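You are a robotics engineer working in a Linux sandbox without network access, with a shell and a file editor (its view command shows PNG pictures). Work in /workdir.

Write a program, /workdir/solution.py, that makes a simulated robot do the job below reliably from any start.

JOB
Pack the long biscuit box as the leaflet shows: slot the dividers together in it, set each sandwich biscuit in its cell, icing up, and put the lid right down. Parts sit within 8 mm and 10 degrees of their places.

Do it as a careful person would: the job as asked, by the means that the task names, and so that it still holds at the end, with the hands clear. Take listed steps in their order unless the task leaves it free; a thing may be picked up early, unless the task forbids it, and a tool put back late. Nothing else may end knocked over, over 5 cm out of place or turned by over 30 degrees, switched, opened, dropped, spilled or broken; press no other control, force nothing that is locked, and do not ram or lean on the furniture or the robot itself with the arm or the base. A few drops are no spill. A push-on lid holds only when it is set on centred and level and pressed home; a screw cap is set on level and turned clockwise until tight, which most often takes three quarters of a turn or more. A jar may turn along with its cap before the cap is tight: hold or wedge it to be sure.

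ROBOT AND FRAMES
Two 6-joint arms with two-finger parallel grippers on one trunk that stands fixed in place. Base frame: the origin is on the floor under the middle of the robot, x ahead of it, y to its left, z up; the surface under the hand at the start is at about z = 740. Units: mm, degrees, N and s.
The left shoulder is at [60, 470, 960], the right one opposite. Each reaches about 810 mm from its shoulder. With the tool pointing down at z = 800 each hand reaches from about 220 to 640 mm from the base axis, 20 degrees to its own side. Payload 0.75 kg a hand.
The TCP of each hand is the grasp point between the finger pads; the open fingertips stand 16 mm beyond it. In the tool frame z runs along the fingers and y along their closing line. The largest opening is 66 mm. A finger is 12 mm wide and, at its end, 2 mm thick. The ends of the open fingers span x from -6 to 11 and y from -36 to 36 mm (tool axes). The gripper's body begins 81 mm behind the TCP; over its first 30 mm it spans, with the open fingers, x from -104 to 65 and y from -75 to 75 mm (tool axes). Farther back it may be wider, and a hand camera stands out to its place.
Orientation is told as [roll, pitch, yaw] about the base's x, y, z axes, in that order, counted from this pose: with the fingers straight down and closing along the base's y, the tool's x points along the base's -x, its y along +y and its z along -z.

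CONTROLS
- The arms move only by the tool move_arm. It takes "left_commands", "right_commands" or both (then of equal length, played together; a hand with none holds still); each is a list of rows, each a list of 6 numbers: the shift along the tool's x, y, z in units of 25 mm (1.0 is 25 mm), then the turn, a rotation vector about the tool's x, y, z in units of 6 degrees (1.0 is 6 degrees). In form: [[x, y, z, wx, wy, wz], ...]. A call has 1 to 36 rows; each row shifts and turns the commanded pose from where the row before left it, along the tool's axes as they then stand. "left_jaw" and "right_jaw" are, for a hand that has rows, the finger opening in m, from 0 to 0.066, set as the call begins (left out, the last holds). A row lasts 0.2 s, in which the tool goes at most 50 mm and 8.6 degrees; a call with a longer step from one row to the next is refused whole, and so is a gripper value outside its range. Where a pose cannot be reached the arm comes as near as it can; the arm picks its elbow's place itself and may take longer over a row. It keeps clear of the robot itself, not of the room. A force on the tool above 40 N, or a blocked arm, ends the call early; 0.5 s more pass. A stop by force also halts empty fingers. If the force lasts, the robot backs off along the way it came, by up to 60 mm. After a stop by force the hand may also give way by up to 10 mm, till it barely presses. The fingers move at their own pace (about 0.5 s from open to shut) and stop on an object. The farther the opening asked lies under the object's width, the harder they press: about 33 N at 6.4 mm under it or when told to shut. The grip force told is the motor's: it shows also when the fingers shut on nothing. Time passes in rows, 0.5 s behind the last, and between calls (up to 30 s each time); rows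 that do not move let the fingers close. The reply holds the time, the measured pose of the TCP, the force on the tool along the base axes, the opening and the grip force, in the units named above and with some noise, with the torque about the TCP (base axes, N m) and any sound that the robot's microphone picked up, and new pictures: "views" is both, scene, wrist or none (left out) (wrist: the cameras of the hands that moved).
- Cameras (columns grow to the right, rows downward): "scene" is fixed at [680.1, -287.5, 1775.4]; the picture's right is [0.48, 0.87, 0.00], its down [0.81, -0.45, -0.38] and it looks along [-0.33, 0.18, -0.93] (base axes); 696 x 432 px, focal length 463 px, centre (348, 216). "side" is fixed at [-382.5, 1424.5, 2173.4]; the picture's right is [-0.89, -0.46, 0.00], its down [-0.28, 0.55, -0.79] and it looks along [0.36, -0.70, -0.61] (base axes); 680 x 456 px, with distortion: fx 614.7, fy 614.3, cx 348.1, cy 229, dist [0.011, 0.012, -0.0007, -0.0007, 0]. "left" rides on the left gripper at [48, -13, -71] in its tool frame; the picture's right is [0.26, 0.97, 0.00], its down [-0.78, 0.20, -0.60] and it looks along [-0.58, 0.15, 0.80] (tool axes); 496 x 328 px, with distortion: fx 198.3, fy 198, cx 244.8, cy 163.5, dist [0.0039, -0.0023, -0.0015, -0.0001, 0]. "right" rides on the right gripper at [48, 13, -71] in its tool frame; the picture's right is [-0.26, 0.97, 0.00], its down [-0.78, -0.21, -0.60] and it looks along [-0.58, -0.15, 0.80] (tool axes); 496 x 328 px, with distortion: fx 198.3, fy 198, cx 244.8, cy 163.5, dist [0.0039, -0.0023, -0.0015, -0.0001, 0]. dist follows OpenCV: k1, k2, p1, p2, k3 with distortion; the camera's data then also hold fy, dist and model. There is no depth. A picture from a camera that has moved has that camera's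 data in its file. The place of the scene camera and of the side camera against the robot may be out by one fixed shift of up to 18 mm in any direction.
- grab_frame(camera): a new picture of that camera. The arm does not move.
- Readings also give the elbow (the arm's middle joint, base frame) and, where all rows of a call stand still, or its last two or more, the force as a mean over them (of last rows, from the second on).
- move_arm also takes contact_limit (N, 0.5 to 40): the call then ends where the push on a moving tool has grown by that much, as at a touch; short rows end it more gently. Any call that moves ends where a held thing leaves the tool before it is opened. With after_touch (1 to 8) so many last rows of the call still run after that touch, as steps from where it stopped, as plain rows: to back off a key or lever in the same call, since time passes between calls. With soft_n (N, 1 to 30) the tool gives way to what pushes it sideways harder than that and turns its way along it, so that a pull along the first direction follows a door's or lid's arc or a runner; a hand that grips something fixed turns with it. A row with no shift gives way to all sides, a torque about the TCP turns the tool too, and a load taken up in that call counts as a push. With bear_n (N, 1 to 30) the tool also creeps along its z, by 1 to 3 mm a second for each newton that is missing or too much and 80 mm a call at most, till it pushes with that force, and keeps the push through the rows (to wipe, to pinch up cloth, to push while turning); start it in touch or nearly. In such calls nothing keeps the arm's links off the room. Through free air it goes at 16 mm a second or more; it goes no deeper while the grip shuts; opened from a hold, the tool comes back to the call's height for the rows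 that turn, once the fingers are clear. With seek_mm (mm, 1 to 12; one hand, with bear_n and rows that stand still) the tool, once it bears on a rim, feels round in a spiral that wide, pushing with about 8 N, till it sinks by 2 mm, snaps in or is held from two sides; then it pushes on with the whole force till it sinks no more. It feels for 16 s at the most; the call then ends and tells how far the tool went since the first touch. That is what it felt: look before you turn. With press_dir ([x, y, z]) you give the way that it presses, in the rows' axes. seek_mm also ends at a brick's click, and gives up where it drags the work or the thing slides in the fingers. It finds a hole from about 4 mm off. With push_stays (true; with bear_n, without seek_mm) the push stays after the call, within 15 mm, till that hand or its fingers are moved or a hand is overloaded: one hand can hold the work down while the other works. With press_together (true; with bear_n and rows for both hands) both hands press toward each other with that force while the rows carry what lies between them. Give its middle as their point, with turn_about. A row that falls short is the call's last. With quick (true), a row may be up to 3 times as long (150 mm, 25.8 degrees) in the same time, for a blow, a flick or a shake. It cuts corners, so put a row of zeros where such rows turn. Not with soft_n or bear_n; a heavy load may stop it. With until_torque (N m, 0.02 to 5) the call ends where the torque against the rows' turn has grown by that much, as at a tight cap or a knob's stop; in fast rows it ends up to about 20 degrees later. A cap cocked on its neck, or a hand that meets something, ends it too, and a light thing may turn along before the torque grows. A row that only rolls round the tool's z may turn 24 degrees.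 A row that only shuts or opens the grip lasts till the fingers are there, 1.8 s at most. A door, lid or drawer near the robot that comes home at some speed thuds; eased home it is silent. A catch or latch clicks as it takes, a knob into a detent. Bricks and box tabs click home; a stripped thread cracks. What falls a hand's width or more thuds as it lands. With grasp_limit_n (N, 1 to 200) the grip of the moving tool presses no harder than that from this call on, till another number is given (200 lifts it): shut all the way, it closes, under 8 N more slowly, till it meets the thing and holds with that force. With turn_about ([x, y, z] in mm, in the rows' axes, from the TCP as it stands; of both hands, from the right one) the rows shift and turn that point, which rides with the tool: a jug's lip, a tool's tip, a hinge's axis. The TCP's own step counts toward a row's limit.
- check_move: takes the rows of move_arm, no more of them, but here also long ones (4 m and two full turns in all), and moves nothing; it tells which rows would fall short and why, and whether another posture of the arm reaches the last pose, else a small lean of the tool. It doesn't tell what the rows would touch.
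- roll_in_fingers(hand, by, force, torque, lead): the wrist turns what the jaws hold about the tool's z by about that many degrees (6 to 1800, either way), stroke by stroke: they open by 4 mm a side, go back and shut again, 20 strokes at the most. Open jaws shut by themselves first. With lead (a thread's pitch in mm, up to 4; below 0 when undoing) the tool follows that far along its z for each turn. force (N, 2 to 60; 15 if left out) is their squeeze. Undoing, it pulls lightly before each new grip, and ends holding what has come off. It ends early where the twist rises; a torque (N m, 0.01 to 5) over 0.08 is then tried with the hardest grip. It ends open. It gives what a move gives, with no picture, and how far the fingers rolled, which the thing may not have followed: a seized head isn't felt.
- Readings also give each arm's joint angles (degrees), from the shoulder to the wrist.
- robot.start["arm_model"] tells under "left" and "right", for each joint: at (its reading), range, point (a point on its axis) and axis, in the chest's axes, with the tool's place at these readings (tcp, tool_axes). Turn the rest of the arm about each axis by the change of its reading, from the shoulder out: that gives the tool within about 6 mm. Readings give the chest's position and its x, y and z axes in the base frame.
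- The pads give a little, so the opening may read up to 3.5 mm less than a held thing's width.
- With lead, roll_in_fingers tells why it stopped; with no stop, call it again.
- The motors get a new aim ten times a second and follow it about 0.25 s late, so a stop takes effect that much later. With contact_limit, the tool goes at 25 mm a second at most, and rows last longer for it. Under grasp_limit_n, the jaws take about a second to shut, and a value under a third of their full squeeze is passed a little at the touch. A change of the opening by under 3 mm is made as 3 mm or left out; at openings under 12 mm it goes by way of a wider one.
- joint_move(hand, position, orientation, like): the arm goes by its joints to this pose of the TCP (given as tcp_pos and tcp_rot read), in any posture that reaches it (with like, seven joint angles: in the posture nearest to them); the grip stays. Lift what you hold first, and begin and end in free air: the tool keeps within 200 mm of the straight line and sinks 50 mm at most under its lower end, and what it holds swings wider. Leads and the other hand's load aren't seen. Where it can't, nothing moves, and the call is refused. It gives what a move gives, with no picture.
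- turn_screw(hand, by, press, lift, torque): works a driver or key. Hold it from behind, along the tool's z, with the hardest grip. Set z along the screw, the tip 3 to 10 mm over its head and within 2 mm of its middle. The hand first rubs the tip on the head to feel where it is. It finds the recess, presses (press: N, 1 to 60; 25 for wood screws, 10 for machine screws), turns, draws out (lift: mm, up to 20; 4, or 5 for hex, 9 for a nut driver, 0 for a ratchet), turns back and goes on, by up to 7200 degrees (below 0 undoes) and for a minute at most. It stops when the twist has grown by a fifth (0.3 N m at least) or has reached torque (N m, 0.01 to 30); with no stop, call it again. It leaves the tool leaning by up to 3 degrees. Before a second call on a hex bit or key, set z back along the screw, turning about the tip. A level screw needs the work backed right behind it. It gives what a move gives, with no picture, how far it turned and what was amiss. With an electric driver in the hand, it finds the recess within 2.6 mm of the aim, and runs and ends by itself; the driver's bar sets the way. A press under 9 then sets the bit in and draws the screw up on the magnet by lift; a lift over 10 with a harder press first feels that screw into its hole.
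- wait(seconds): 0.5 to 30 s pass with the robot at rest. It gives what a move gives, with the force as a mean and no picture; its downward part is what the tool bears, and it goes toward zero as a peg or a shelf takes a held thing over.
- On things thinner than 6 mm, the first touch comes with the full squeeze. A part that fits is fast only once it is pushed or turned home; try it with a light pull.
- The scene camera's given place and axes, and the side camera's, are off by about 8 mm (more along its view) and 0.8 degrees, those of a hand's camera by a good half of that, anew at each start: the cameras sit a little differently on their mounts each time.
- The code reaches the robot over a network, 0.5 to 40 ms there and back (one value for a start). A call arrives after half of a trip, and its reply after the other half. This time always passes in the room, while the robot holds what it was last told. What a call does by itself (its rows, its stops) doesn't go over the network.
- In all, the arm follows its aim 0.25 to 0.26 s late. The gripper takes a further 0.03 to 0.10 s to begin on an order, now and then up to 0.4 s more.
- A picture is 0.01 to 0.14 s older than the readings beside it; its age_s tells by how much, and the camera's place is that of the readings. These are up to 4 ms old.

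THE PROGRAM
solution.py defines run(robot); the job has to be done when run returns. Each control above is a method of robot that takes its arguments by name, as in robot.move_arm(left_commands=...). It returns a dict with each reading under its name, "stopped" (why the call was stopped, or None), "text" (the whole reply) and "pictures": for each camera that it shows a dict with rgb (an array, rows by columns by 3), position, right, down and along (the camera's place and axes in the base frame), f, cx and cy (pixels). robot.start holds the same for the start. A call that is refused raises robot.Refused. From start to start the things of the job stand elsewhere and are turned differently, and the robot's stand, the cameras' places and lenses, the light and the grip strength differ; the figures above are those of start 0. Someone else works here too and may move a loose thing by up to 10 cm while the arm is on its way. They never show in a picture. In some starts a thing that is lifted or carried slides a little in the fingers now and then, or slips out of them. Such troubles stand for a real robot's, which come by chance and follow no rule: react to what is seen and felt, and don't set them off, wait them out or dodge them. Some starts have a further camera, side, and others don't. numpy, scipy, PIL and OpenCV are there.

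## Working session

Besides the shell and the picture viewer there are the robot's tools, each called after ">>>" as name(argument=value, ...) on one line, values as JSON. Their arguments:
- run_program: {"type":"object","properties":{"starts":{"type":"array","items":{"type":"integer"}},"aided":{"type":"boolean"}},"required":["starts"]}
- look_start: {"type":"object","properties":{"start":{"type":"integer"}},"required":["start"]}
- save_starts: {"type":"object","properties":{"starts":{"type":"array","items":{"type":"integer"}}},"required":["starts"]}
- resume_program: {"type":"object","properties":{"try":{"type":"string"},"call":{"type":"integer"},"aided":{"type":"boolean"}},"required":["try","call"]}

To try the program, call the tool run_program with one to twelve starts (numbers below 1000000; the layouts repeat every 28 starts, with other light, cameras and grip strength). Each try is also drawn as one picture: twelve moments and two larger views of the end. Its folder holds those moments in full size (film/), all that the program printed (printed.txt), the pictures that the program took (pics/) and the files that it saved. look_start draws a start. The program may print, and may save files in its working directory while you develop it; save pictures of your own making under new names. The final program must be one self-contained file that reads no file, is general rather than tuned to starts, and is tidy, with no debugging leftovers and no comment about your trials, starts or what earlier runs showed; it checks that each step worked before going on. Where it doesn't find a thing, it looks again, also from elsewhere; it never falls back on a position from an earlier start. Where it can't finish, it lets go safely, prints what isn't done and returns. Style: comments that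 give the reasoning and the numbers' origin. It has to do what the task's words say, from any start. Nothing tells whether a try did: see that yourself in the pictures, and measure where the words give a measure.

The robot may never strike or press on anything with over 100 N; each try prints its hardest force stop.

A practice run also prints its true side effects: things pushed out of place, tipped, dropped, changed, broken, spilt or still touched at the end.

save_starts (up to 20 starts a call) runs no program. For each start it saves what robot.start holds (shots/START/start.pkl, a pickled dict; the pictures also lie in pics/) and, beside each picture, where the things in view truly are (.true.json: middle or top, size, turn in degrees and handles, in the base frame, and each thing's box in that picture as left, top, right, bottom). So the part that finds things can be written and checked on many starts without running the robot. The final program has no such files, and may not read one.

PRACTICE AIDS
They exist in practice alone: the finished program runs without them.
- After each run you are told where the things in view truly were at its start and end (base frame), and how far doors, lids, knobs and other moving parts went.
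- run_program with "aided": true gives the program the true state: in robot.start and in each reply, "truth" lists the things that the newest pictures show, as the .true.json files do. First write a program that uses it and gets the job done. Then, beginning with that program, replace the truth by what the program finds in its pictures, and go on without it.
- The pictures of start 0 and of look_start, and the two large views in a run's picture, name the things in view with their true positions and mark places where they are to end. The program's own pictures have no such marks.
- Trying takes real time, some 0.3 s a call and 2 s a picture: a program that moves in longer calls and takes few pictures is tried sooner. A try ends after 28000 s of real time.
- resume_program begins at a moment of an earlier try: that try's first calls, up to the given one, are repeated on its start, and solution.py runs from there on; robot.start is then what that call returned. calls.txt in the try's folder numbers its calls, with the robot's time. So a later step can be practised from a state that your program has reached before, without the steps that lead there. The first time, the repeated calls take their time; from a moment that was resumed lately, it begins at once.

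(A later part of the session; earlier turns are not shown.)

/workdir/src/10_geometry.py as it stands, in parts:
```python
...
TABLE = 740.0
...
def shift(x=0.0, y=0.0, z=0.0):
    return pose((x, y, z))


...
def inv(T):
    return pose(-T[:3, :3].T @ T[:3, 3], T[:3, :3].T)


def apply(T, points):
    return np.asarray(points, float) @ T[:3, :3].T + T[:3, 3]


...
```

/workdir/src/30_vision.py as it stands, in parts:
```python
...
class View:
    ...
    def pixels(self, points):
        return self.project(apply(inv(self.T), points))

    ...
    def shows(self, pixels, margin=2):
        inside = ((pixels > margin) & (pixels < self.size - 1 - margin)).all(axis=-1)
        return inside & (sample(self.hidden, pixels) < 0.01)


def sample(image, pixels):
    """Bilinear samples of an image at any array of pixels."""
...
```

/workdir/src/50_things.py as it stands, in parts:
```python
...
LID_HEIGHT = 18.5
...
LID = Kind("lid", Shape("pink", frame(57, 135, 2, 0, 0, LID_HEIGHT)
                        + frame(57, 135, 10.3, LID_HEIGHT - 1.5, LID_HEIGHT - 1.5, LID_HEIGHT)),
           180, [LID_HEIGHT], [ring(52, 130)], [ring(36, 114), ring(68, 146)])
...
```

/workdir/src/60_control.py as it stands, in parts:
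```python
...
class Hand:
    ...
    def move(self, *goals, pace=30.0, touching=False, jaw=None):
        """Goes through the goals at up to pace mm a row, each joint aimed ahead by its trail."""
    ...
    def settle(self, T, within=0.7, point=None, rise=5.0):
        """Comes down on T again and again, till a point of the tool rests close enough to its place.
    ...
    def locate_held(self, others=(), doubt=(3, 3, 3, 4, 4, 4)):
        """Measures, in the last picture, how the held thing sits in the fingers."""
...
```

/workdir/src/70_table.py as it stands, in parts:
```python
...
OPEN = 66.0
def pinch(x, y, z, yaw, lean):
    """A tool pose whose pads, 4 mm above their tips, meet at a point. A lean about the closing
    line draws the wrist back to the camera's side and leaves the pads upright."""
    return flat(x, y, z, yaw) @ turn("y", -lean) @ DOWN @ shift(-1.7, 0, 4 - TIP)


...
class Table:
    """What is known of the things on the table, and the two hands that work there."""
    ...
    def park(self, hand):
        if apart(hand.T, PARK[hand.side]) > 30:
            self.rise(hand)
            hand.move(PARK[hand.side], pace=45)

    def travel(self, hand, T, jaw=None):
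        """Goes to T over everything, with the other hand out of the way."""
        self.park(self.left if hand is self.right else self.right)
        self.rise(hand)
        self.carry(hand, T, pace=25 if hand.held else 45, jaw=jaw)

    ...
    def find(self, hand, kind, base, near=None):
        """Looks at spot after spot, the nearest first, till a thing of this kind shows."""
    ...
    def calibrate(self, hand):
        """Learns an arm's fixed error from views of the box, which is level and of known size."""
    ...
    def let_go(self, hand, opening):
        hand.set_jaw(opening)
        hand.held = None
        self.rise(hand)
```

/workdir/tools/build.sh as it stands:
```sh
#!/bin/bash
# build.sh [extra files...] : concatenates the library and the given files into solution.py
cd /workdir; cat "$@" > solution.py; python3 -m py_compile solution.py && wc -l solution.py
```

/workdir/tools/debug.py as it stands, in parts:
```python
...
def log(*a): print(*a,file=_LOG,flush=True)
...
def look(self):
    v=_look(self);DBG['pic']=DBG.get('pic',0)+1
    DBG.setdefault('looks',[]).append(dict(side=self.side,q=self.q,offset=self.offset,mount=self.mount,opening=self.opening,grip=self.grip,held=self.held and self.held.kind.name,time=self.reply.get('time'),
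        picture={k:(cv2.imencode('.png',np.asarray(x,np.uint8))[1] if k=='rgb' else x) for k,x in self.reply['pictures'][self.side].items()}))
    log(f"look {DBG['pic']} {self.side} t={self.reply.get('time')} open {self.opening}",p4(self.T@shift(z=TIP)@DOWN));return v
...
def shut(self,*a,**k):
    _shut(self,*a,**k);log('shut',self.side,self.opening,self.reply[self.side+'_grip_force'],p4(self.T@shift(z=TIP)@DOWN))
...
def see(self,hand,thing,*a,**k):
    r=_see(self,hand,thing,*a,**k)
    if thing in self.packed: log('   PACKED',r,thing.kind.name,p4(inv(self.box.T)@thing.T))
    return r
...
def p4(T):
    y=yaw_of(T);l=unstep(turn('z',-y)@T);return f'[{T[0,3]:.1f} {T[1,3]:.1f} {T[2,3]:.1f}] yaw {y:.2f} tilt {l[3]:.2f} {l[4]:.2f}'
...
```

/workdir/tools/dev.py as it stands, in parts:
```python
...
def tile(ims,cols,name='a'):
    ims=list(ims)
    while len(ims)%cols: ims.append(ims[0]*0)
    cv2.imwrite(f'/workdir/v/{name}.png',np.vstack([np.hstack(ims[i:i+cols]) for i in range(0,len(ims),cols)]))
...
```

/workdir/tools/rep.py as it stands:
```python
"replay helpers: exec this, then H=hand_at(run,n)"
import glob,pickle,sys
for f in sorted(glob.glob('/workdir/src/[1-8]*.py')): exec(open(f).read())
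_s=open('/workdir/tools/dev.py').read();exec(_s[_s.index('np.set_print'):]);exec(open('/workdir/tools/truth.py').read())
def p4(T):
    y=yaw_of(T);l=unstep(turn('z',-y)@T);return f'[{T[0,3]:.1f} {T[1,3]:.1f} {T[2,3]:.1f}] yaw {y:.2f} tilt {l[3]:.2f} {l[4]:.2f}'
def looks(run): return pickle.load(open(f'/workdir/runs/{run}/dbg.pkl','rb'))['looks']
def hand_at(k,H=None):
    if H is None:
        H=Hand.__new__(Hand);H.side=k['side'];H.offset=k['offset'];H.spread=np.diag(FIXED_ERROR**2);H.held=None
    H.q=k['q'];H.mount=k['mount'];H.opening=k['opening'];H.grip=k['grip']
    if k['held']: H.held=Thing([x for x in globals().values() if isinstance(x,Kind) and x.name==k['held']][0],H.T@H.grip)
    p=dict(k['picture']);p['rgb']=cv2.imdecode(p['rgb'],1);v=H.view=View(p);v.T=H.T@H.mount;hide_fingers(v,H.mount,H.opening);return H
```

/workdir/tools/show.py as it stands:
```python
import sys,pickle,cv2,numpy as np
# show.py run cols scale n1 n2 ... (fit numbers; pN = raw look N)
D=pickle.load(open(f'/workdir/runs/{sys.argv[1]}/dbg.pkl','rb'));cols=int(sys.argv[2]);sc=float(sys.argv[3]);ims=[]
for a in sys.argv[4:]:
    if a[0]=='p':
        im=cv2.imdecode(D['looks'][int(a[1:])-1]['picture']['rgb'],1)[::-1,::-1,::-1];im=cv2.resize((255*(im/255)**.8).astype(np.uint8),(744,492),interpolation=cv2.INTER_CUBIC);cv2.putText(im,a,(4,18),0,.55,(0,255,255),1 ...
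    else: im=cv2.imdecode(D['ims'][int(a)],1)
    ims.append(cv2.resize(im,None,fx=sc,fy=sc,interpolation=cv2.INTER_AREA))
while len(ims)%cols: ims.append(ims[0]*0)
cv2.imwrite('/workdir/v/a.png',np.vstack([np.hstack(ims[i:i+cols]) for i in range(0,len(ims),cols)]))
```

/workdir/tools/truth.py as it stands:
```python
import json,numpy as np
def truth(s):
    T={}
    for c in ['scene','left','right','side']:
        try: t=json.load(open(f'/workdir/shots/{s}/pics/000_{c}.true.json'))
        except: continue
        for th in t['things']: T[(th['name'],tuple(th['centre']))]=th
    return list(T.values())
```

View /workdir/v/a.png

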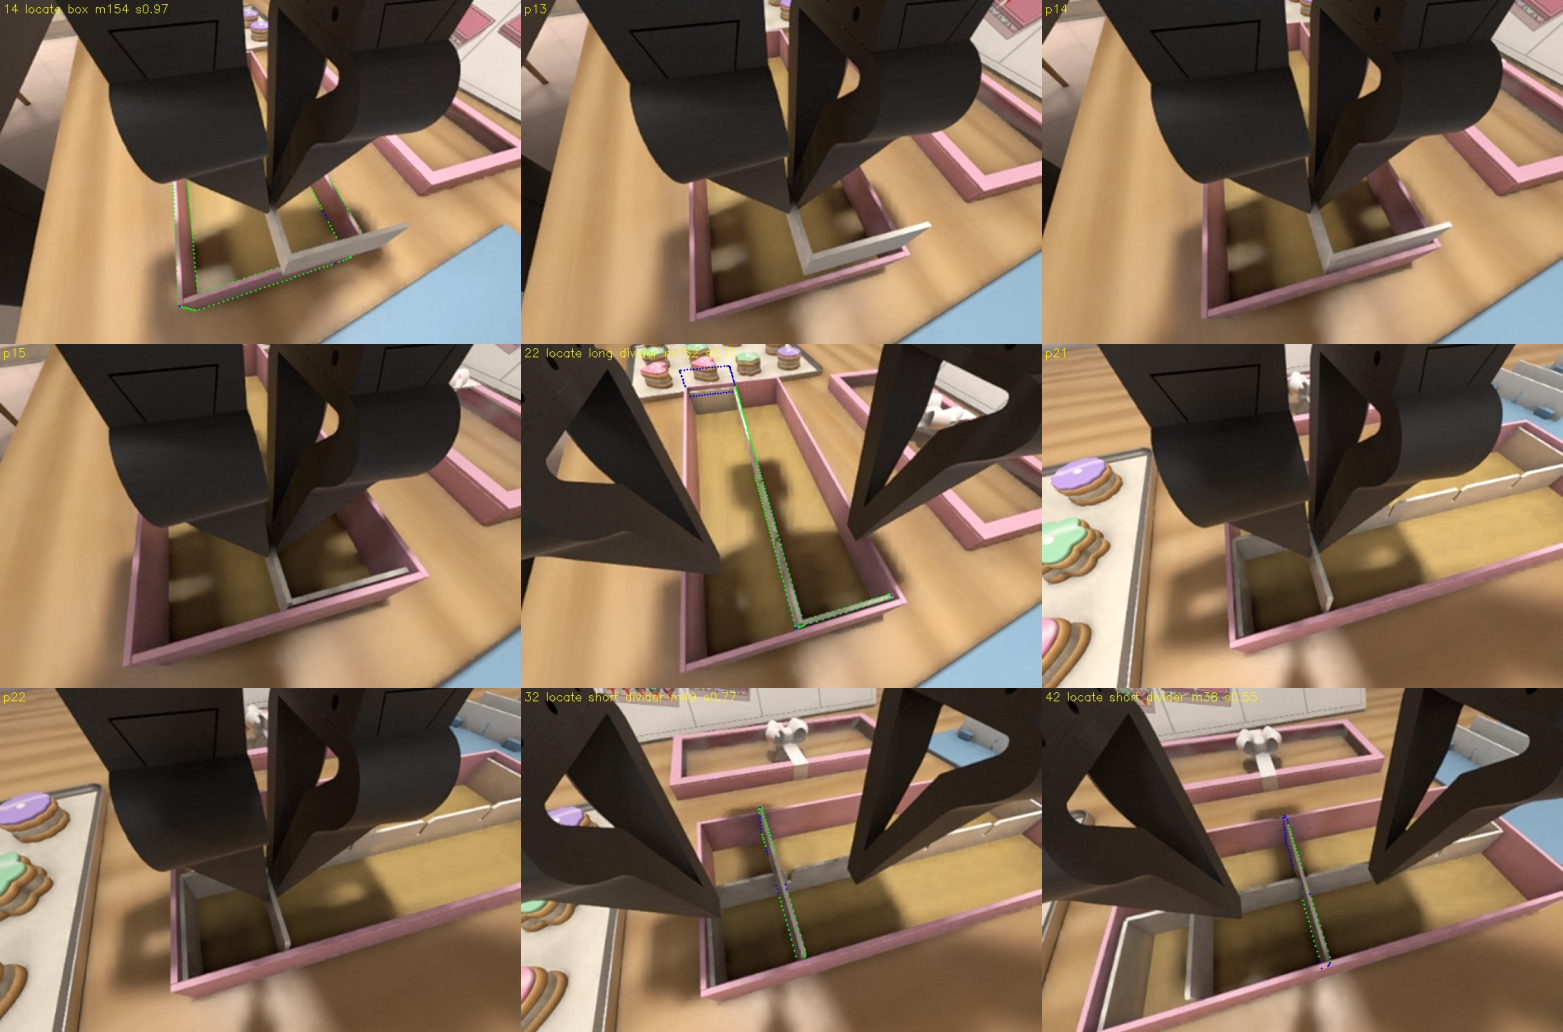

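```bash
cd /workdir && grep -- '-> box\|^look' runs/016_start0/log.txt | cut -c1-140 | sed -n '1,64p' | sed 's/tilt.*off/off/'; grep 'IN BOX\|PACKED' runs/016_start0/log.txt | tail -4
```

```text
look 1 right t=4.8 open 66.0 [375.6 -131.8 934.8] yaw 0.10 tilt -0.10 0.10
      -> box [373.3 -136.5 740.0] yaw -7.81 off [ 0.08 -0.08 -0.05 -1.44  0.1  -0.01]
look 2 right t=7.7 open 66.0 [350.7 -136.0 904.8] yaw 0.16 tilt 0.23 -0.15
      -> box [373.1 -136.5 740.0] yaw -7.93 off [ 0.07 -0.07 -0.05 -1.53  0.11  0.13]
look 3 right t=10.7 open 66.0 [368.4 -72.3 872.4] yaw -30.23 tilt -0.39 0.04
      -> box [373.3 -136.2 740.0] yaw -8.31 off [ 0.08  0.02 -0.03 -1.51 -0.1   0.51]
look 4 right t=15.0 open 66.0 [354.0 -203.7 875.9] yaw 45.19 tilt 0.07 -0.23
      -> box [373.3 -136.1 740.0] yaw -8.27 off [ 0.05 -0.11 -0.03 -1.75  0.13  0.59]
look 5 left t=21.7 open 66.0 [278.6 -79.3 905.8] yaw -29.55 tilt 1.34 -20.40
      -> box [371.0 -132.5 740.0] yaw -7.10 off [-0.01 -0.22 -0.12 -0.91 -0.63 -0.42]
look 6 left t=24.6 open 66.0 [303.2 -95.4 878.1] yaw -30.39 tilt 0.34 -24.59
      -> box [370.7 -132.7 740.0] yaw -7.35 off [-0.04 -0.24 -0.11 -0.97 -0.46 -0.24]
look 7 left t=26.9 open 66.0 [351.2 -43.7 865.1] yaw -45.39 tilt 0.35 -14.51
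      -> box [369.3 -135.8 740.0] yaw -8.59 off [-0.05 -0.25 -0.01 -1.05 -0.98  0.96]
look 8 left t=29.4 open 66.0 [313.8 -149.0 851.4] yaw -44.74 tilt -0.35 -35.39
      -> box [369.3 -135.2 740.0] yaw -8.39 off [ 0.01 -0.36  0.12 -1.59 -0.83  0.96]
look 9 right t=35.5 open 66.0 [279.1 -458.8 935.0] yaw -0.17 tilt 0.77 -0.07
look 10 right t=41.2 open 66.0 [337.0 -536.4 786.8] yaw 91.01 tilt 0.44 -0.39
look 11 right t=55.3 open 0.8 [361.1 -244.5 808.6] yaw 80.15 tilt -0.97 0.73
      -> box [369.9 -133.6 740.0] yaw -7.85 off [ 0.4  -0.16 -0.05 -1.9   0.27  0.6 ]
look 12 right t=57.2 open 0.8 [356.0 -237.0 805.1] yaw 80.58 tilt 0.11 -0.22
      -> box [369.3 -133.5 739.9] yaw -7.70 off [ 0.4  -0.18 -0.06 -1.86  0.35  0.61]
look 13 right t=62.7 open 0.8 [355.3 -224.1 790.9] yaw 82.19 tilt -0.19 3.05
      -> box [369.7 -130.1 739.9] yaw -8.02 off [ 0.4  -0.15 -0.05 -1.81  0.18  0.61]
look 14 right t=66.2 open 0.8 [355.2 -223.1 780.5] yaw 81.92 tilt -0.11 2.32
      -> box [369.7 -128.2 739.9] yaw -8.18 off [ 0.4  -0.15 -0.04 -1.85  0.19  0.61]
look 15 right t=69.8 open 0.8 [357.2 -221.7 758.2] yaw 81.92 tilt -0.25 2.00
      -> box [370.0 -126.7 739.9] yaw -8.25 off [ 0.39 -0.14 -0.04 -1.72  0.16  0.61]
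look 16 right t=75.2 open 65.8 [359.0 -220.3 789.4] yaw 81.64 tilt -0.39 2.02
      -> box [369.8 -126.9 739.9] yaw -8.39 off [ 0.4  -0.17 -0.05 -1.58  0.19  0.6 ]
look 17 right t=79.8 open 65.8 [373.1 -467.8 933.5] yaw -0.56 tilt 0.40 0.38
look 18 right t=82.5 open 65.8 [439.7 -464.2 791.3] yaw 0.72 tilt 0.15 0.28
look 19 right t=97.6 open 0.8 [367.3 -58.3 804.0] yaw 14.33 tilt -1.09 -0.84
      -> box [372.7 -114.5 739.9] yaw -8.62 off [ 0.39 -0.04  0.03 -1.42  0.08  0.61]
look 20 right t=99.5 open 0.8 [364.8 -44.3 804.3] yaw 14.25 tilt -0.18 0.27
      -> box [372.2 -117.0 740.0] yaw -8.65 off [ 0.4  -0.03  0.02 -1.39  0.05  0.6 ]
look 21 right t=108.3 open 0.8 [364.3 -37.0 782.4] yaw -8.64 tilt 0.05 -0.08
      -> box [371.3 -122.0 740.0] yaw -8.58 off [ 0.4   0.09  0.04 -1.33 -0.12  0.59]
look 22 right t=112.0 open 0.8 [363.8 -38.6 769.0] yaw -8.67 tilt 0.65 -0.08
look 23 right t=117.4 open 66.0 [363.9 -40.4 784.0] yaw -8.69 tilt 0.33 -0.22
      -> box [371.9 -120.4 740.0] yaw -8.65 off [ 0.4   0.    0.01 -1.3  -0.05  0.6 ]
look 24 right t=121.3 open 66.0 [412.1 -467.4 931.2] yaw 0.32 tilt 0.28 0.39
look 25 right t=124.1 open 66.0 [442.8 -513.9 793.5] yaw 0.70 tilt 0.34 -0.02
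look 26 right t=139.2 open 0.8 [361.1 -102.8 805.6] yaw 13.79 tilt -1.06 -0.76
      -> box [371.2 -126.3 740.0] yaw -8.64 off [ 0.41 -0.06 -0.04 -1.36 -0.04  0.59]
look 27 right t=141.2 open 0.8 [353.9 -106.4 800.2] yaw 14.34 tilt -0.19 0.79
      -> box [371.2 -125.8 740.0] yaw -8.62 off [ 0.41 -0.07 -0.04 -1.3  -0.05  0.59]
look 28 right t=150.1 open 0.8 [356.1 -96.4 781.8] yaw -8.85 tilt -0.17 0.44
      -> box [371.1 -127.8 740.0] yaw -8.49 off [ 0.41 -0.05 -0.02 -1.43  0.06  0.59]
look 29 right t=154.0 open 0.8 [355.4 -98.7 759.5] yaw -8.72 tilt -0.09 0.58
look 30 right t=159.3 open 65.8 [356.6 -97.8 790.6] yaw -8.78 tilt 0.06 0.49
      -> box [371.8 -126.4 740.0] yaw -8.64 off [ 0.4  -0.05 -0.02 -1.34  0.03  0.59]
look 31 right t=163.3 open 65.8 [413.8 -517.9 932.5] yaw -0.09 tilt 0.59 0.52
look 32 right t=166.3 open 65.8 [443.1 -413.9 792.4] yaw 0.91 tilt 0.16 -0.36
look 33 right t=186.3 open 0.8 [349.6 -156.9 804.8] yaw 13.95 tilt -0.40 -0.35
      -> box [371.7 -126.6 740.0] yaw -8.68 off [ 0.4  -0.12 -0.03 -1.4   0.18  0.6 ]
look 34 right t=195.6 open 0.8 [349.9 -147.9 781.1] yaw -8.59 tilt 0.02 0.18
      -> box [372.7 -126.8 740.0] yaw -8.60 off [ 0.4  -0.04 -0.01 -1.45 -0.05  0.59]
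look 35 right t=199.4 open 1.0 [352.1 -146.1 766.2] yaw -8.11 tilt 0.37 -0.57
look 36 right t=204.9 open 65.8 [355.0 -145.0 789.4] yaw -8.04 tilt 0.62 -1.13
      -> box [374.7 -126.1 740.0] yaw -8.40 off [ 0.41 -0.08 -0.01 -1.39  0.06  0.6 ]
look 37 right t=208.2 open 65.8 [414.4 -419.5 933.7] yaw -0.10 tilt 0.21 0.07
look 38 right t=210.4 open 65.8 [375.2 -429.1 938.2] yaw -0.06 tilt 0.31 -0.51
look 39 right t=213.3 open 65.8 [441.1 -362.6 791.5] yaw 1.00 tilt -0.26 0.16
   PACKED True short divider [1.0 -23.6 13.8] yaw 0.53 tilt 0.69 -0.87
   IN BOX short divider [1.0 -75.6 50.1] yaw 22.45 tilt -0.04 -0.50
   IN BOX short divider [-0.6 -76.3 25.3] yaw -0.23 tilt -0.11 0.00
   PACKED True short divider [-0.9 -78.5 3.6] yaw -0.25 tilt -0.08 -0.24
```

```bash
cd /workdir && python3 tools/show.py 016_start0 2 1 26 30 40 47
```

```text
(no output)
```

View /workdir/v/a.png

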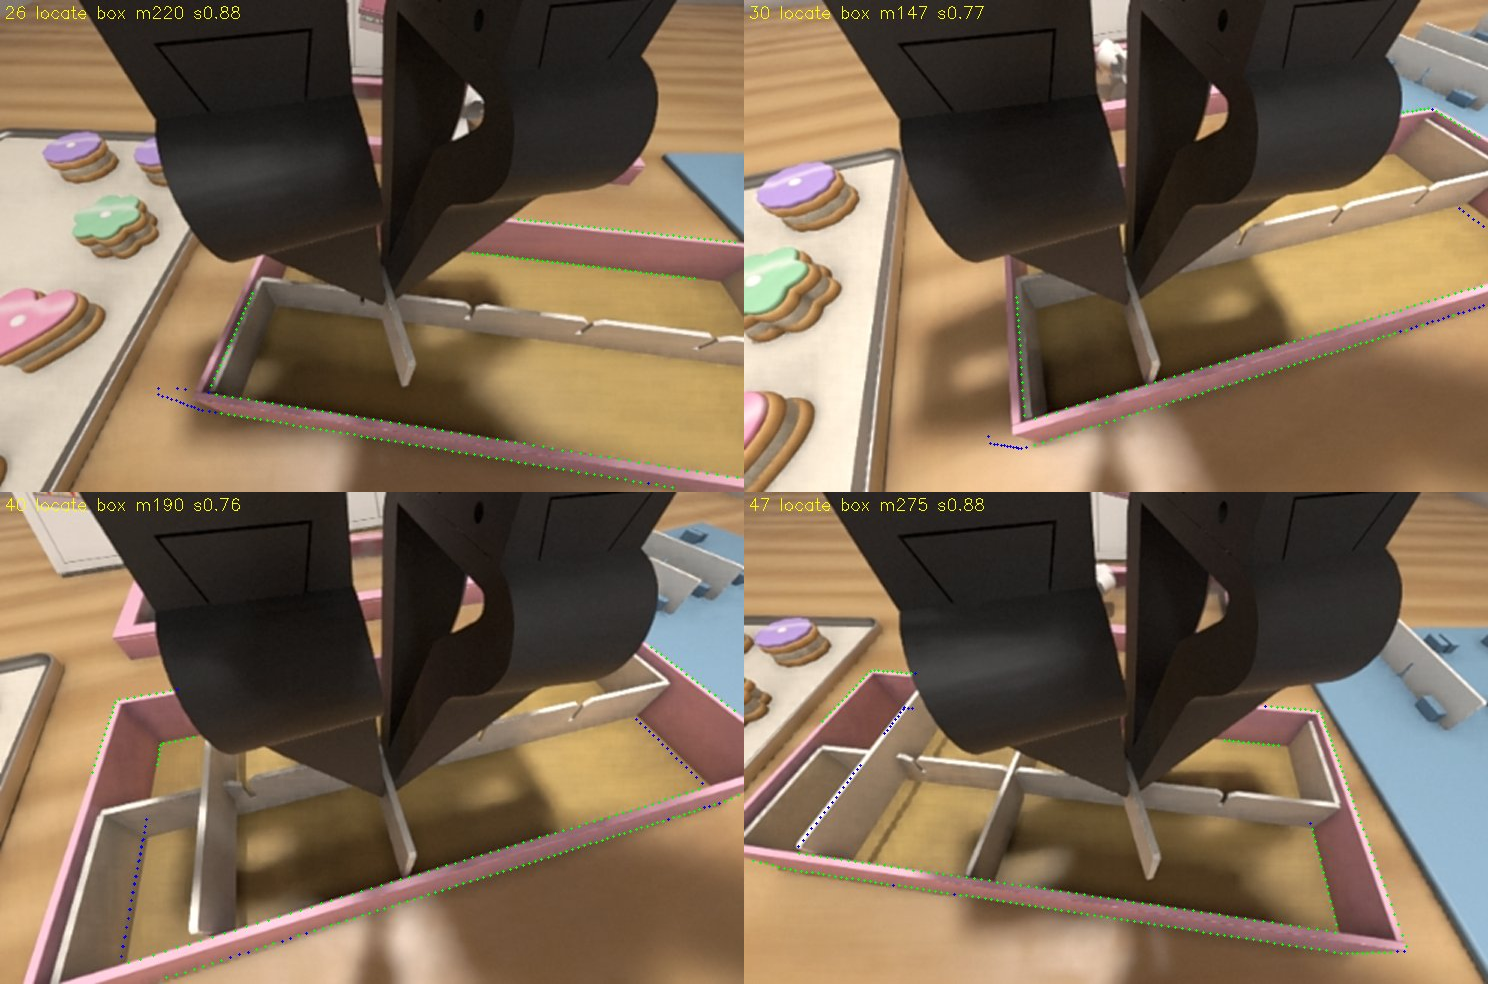

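```bash
cd /workdir && python3 tools/show.py 016_start0 3 .7 p28 p29 p30 p34 p35 p36 p41 p42 p43; tail -22 runs/016_start0/log.txt | grep '^look\|SOUND'
```

```text
look 39 right t=213.3 open 65.8 [441.1 -362.6 791.5] yaw 1.00 tilt -0.26 0.16
look 40 right t=226.9 open 0.8 [347.6 -205.5 804.7] yaw 14.26 tilt -0.19 -0.65
look 41 right t=246.3 open 0.8 [345.1 -199.0 779.9] yaw -8.46 tilt -0.22 -0.01
look 42 right t=250.1 open 0.8 [346.5 -199.9 758.1] yaw -8.24 tilt -0.19 -0.19
look 43 right t=255.2 open 65.8 [348.8 -200.7 787.2] yaw -8.21 tilt -0.65 -0.60
```

View /workdir/v/a.png

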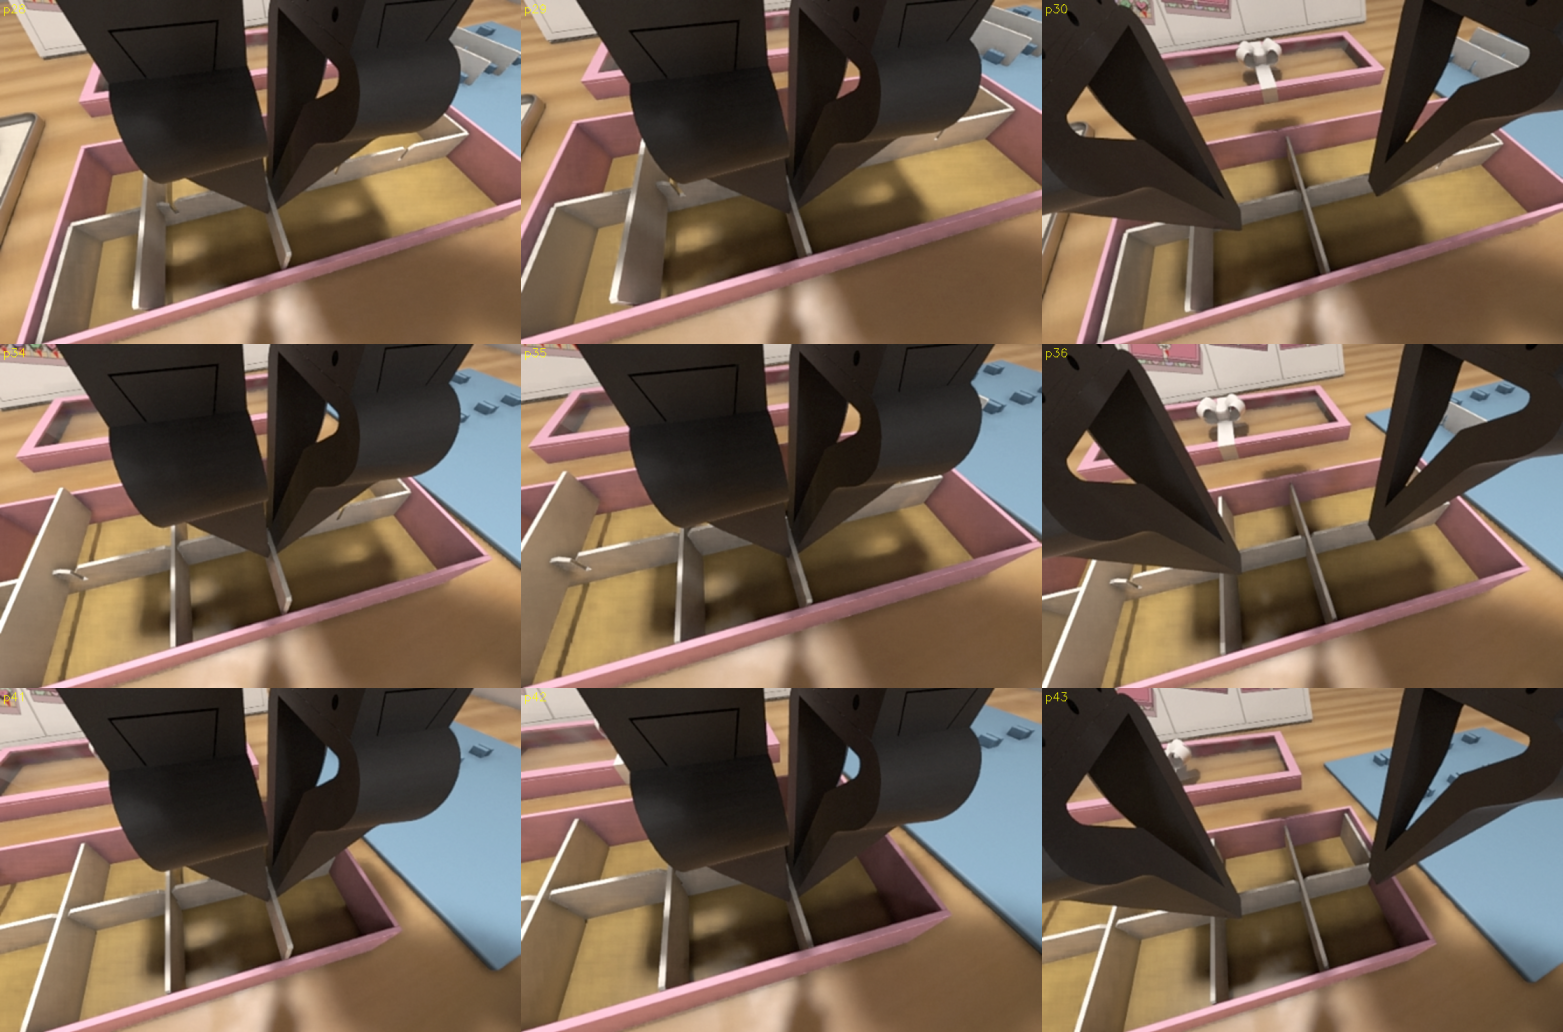

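```bash
cd /workdir && cat > tools/t15.py <<'E'
exec(open('/workdir/tools/rep.py').read())
ims=[]
for run,ns in (('015_start1',(0,5,10,11)),('015_start9',(0,5,10,11)),('015_start19',(0,5,10,11)),('016_start0',(0,1,4,7))):
    L=looks(run)
    for n in ns:
        if n>=len(L): n=len(L)-1
        v=hand_at(L[n]).view
        x,y=np.meshgrid(np.arange(480,170,-2.),np.arange(170,-170,-2.),indexing='ij');px=v.pixels(np.stack([x,y,0*x+740],-1))
        rgb=sample(v.smooth,px)*v.shows(px)[...,None];w=np.log((rgb[...,0]+4)/(rgb[...,2]+4));g=np.log((rgb[...,1]+4)/(rgb[...,2]+4))
        ims.append(np.hstack([rgb[...,::-1].astype(np.uint8),cv2.applyColorMap((g/.6*255).clip(0,255).astype(np.uint8),cv2.COLORMAP_JET)]))
tile(ims,4)
E
python3 tools/t15.py
```

```text
(no output)
```

View /workdir/v/a.png

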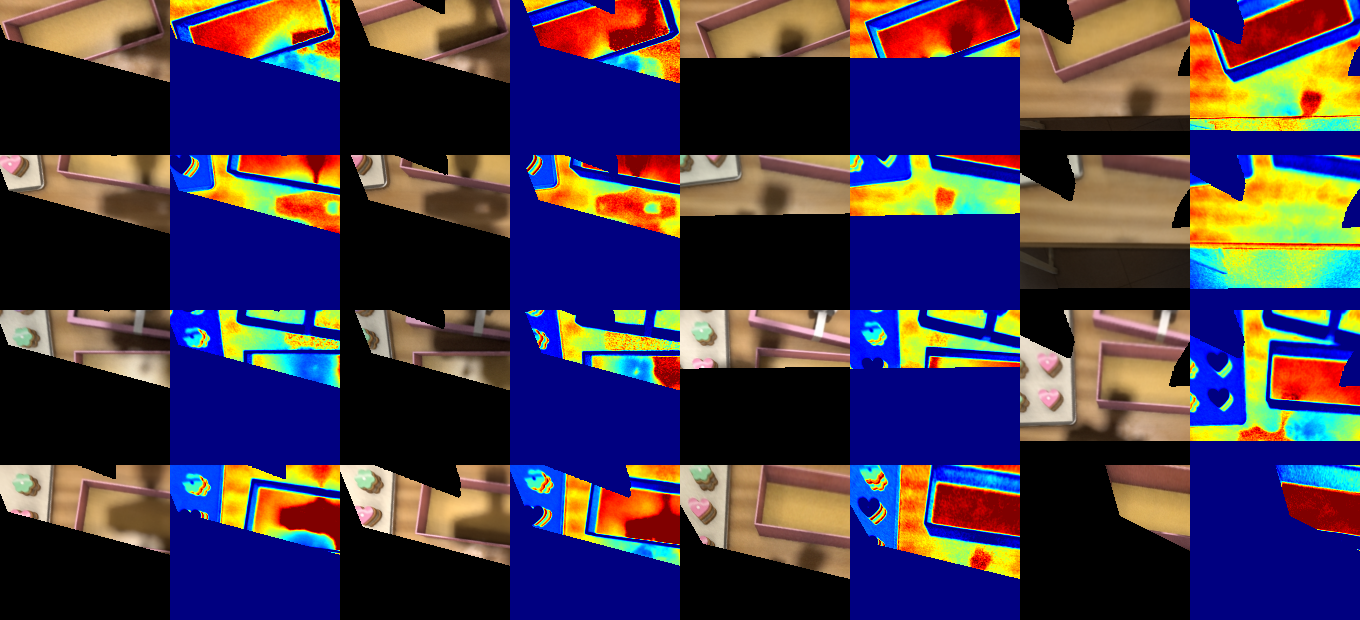

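```bash
cd /workdir && cat > tools/e11.py <<'E'
def run(robot):
    W=Table(robot);R=W.right;W.box=W.calibrate(R)
    lid=W.find(R,LID,TABLE,apply(W.box.T,(150,0,0))[:2])
    for yaw,lean,z in ((0,10,7),(90,0,7),(45,10,7),(0,10,11),(90,0,11)):
        G=pinch(0,0,LID_HEIGHT+z,yaw,lean)
        try:
            W.travel(R,shift(z=32)@lid.T@G,OPEN);R.look();W.see(R,lid)
            T=lid.T@G;R.move(shift(z=16)@T,pace=5);R.settle(shift(z=16)@T,1.);R.move(T,pace=3);R.look()
            R.shut(12);R.look();R.shut(200);R.held,R.grip,R.width=lid,inv(G),R.opening
            R.move(shift(z=12)@T,pace=3);R.look();R.locate_held([W.box]);log('held',p4(inv(G)),p4(R.grip),p4(lid.T))
            R.move(T,pace=3);W.let_go(R,OPEN)
        except Trouble: R.held=None
    W.park(R)
E
tools/build.sh src/[1-8]*.py tools/e11.py tools/debug.py
```

```text
1130 solution.py
```

>>> run_program(starts=[0])

```text
start 0: the program ran to its end; ended at 96 s after 61 calls; force stops 0; side effects: none; picture: runs/017_start0/film.png
truly, at the start (base frame, mm): long biscuit box middle [369.0, -132.0, 757.0], turned -98.0 degrees; long divider middle [331.0, -439.0, 759.0], turned -90.0 degrees; short divider middle [460.0, -364.0, 759.0], turned 0.0 degrees; short divider middle [461.0, -414.0, 759.0], turned 0.0 degrees; short divider middle [461.0, -464.0, 759.0], turned 0.0 degrees; short divider middle [461.0, -514.0, 759.0], turned 0.0 degrees; heart sandwich biscuit middle [370.0, 106.0, 754.0], turned -93.0 degrees; flower sandwich biscuit middle [311.0, 242.0, 754.0], turned -93.0 degrees; round sandwich biscuit middle [505.0, 165.0, 754.0], turned -93.0 degrees; heart sandwich biscuit middle [377.0, 238.0, 754.0], turned -93.0 degrees; flower sandwich biscuit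 middle [436.0, 103.0, 754.0], turned -93.0 degrees; flower sandwich biscuit middle [308.0, 176.0, 754.0], turned -93.0 degrees; heart sandwich biscuit middle [443.0, 234.0, 754.0], turned -93.0 degrees; round sandwich biscuit middle [502.0, 99.0, 754.0], turned -93.0 degrees; flower sandwich biscuit middle [374.0, 172.0, 754.0], turned -93.0 degrees; heart sandwich biscuit middle [304.0, 110.0, 754.0], turned -93.0 degrees
truly, at the end (base frame, mm): long biscuit box middle [369.0, -132.0, 757.0], turned -98.0 degrees; long divider middle [331.0, -439.0, 759.0], turned -90.0 degrees; short divider middle [460.0, -364.0, 759.0], turned 0.0 degrees; short divider middle [461.0, -414.0, 759.0], turned 0.0 degrees; short divider middle [461.0, -464.0, 759.0], turned 0.0 degrees; short divider middle [461.0, -514.0, 759.0], turned 0.0 degrees; heart sandwich biscuit middle [370.0, 106.0, 754.0], turned -93.0 degrees; flower sandwich biscuit middle [311.0, 242.0, 754.0], turned -93.0 degrees; round sandwich biscuit middle [505.0, 165.0, 754.0], turned -93.0 degrees; heart sandwich biscuit middle [377.0, 238.0, 754.0], turned -93.0 degrees; flower sandwich biscuit middle [436.0, 103.0, 754.0], turned -93.0 degrees; flower sandwich biscuit middle [308.0, 176.0, 754.0], turned -93.0 degrees; heart sandwich biscuit middle [443.0, 234.0, 754.0], turned -93.0 degrees; round sandwich biscuit middle [502.0, 99.0, 754.0], turned -93.0 degrees; flower sandwich biscuit middle [374.0, 172.0, 754.0], turned -93.0 degrees; heart sandwich biscuit middle [304.0, 110.0, 754.0], turned -93.0 degrees
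```

```bash
cd /workdir && sed -n '/^look 5 /,$p' runs/017_start0/log.txt | cut -c1-170 | sed 's/ off .*//'
```

```text
look 5 right t=17.9 open 66.0 [461.6 -160.8 928.8] yaw -0.07 tilt -0.68 -4.61
   fit 5 locate lid m476 s0.85 pic 5 
      -> lid [569.2 -134.8 740.0] yaw -8.40 tilt 0.00 0.00
look 6 right t=21.1 open 66.0 [570.6 -132.5 791.8] yaw -8.13 tilt 0.01 -9.88
   fit 6 locate lid m302 s0.90 pic 6 
      -> lid [569.5 -132.7 740.0] yaw -8.47 tilt 0.00 0.00
look 7 right t=32.2 open 66.0 [573.6 -131.5 766.8] yaw -8.79 tilt 0.47 -10.35
shut right 45.5 9.7 [575.0 -131.2 765.6] yaw -8.79 tilt 0.47 -10.55
look 8 right t=36.1 open 45.5 [575.0 -131.2 765.5] yaw -8.79 tilt 0.47 -10.56
shut right 45.0 32.9 [575.1 -131.2 765.5] yaw -8.79 tilt 0.47 -10.56
look 9 right t=40.9 open 45.0 [569.3 -134.5 768.3] yaw -8.18 tilt -0.46 -9.47
   fit 7 locate_held lid m189 s0.87 pic 9 [ 3.   -0.09  2.68  0.42  0.55 -0.28]
held [6.1 0.0 39.8] yaw 0.00 tilt -0.00 -170.00 [9.3 -0.3 42.4] yaw -4.81 tilt 6.75 -169.30 [564.0 -134.2 743.4] yaw -8.02 tilt -0.91 1.09
TROUBLE the right arm can't reach [ 565. -132.  816.]
look 10 right t=49.1 open 65.8 [566.8 -132.2 796.6] yaw 36.78 tilt -0.07 -8.42
   fit 8 locate lid m451 s0.90 pic 10 
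      -> lid [564.4 -133.6 743.3] yaw -7.90 tilt -0.91 1.09
look 11 right t=58.0 open 65.8 [567.7 -130.7 764.8] yaw 37.03 tilt 0.26 -8.67
shut right 52.8 9.9 [567.1 -131.0 762.1] yaw 37.05 tilt 0.26 -8.67
look 12 right t=61.6 open 52.8 [567.1 -131.0 762.1] yaw 37.05 tilt 0.26 -8.69
shut right 52.3 32.0 [567.1 -131.0 762.1] yaw 37.05 tilt 0.26 -8.69
look 13 right t=66.3 open 52.3 [569.1 -130.6 780.3] yaw 37.08 tilt 0.06 -9.24
   fit 9 locate_held lid m301 s0.84 pic 13 [-0.61 -0.23 -2.13  0.35 -0.27 -0.14]
held [6.1 0.0 39.8] yaw -45.00 tilt 120.21 -120.21 [5.4 -0.4 37.7] yaw -49.19 tilt 124.61 -116.03 [567.5 -132.3 760.6] yaw -7.84 tilt -0.56 0.13
look 14 right t=74.7 open 66.0 [571.7 -132.1 816.1] yaw -7.83 tilt -0.22 -10.25
   fit 10 locate lid m446 s0.95 pic 14 
      -> lid [563.8 -136.6 760.4] yaw -8.11 tilt -0.56 0.13
look 15 right t=80.0 open 66.0 [566.2 -136.1 782.6] yaw -7.83 tilt -0.55 -9.92
shut right 45.5 9.9 [566.1 -137.0 778.3] yaw -7.96 tilt -0.85 -9.72
look 16 right t=84.1 open 45.5 [566.1 -136.9 777.9] yaw -7.96 tilt -0.84 -9.72
shut right 44.7 32.9 [565.7 -137.2 778.2] yaw -7.97 tilt -0.94 -9.63
look 17 right t=89.0 open 44.7 [566.0 -135.7 798.6] yaw -7.91 tilt -0.54 -9.63
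   fit 11 locate_held lid m198 s0.87 pic 17 [-3.09  0.06 -1.76 -0.5  -0.42  0.05]
held [6.8 0.0 43.8] yaw 0.00 tilt -0.00 -170.00 [3.6 0.3 42.0] yaw 6.05 tilt -8.99 -170.17 [566.4 -135.6 775.0] yaw -7.91 tilt -0.03 -0.06
TROUBLE the right arm can't reach [ 567. -134.  851.]
```

```bash
cd /workdir && python3 tools/show.py 017_start0 3 .7 p6 p7 p8 p9 p10 p12 p13 p15 p17
```

```text
(no output)
```

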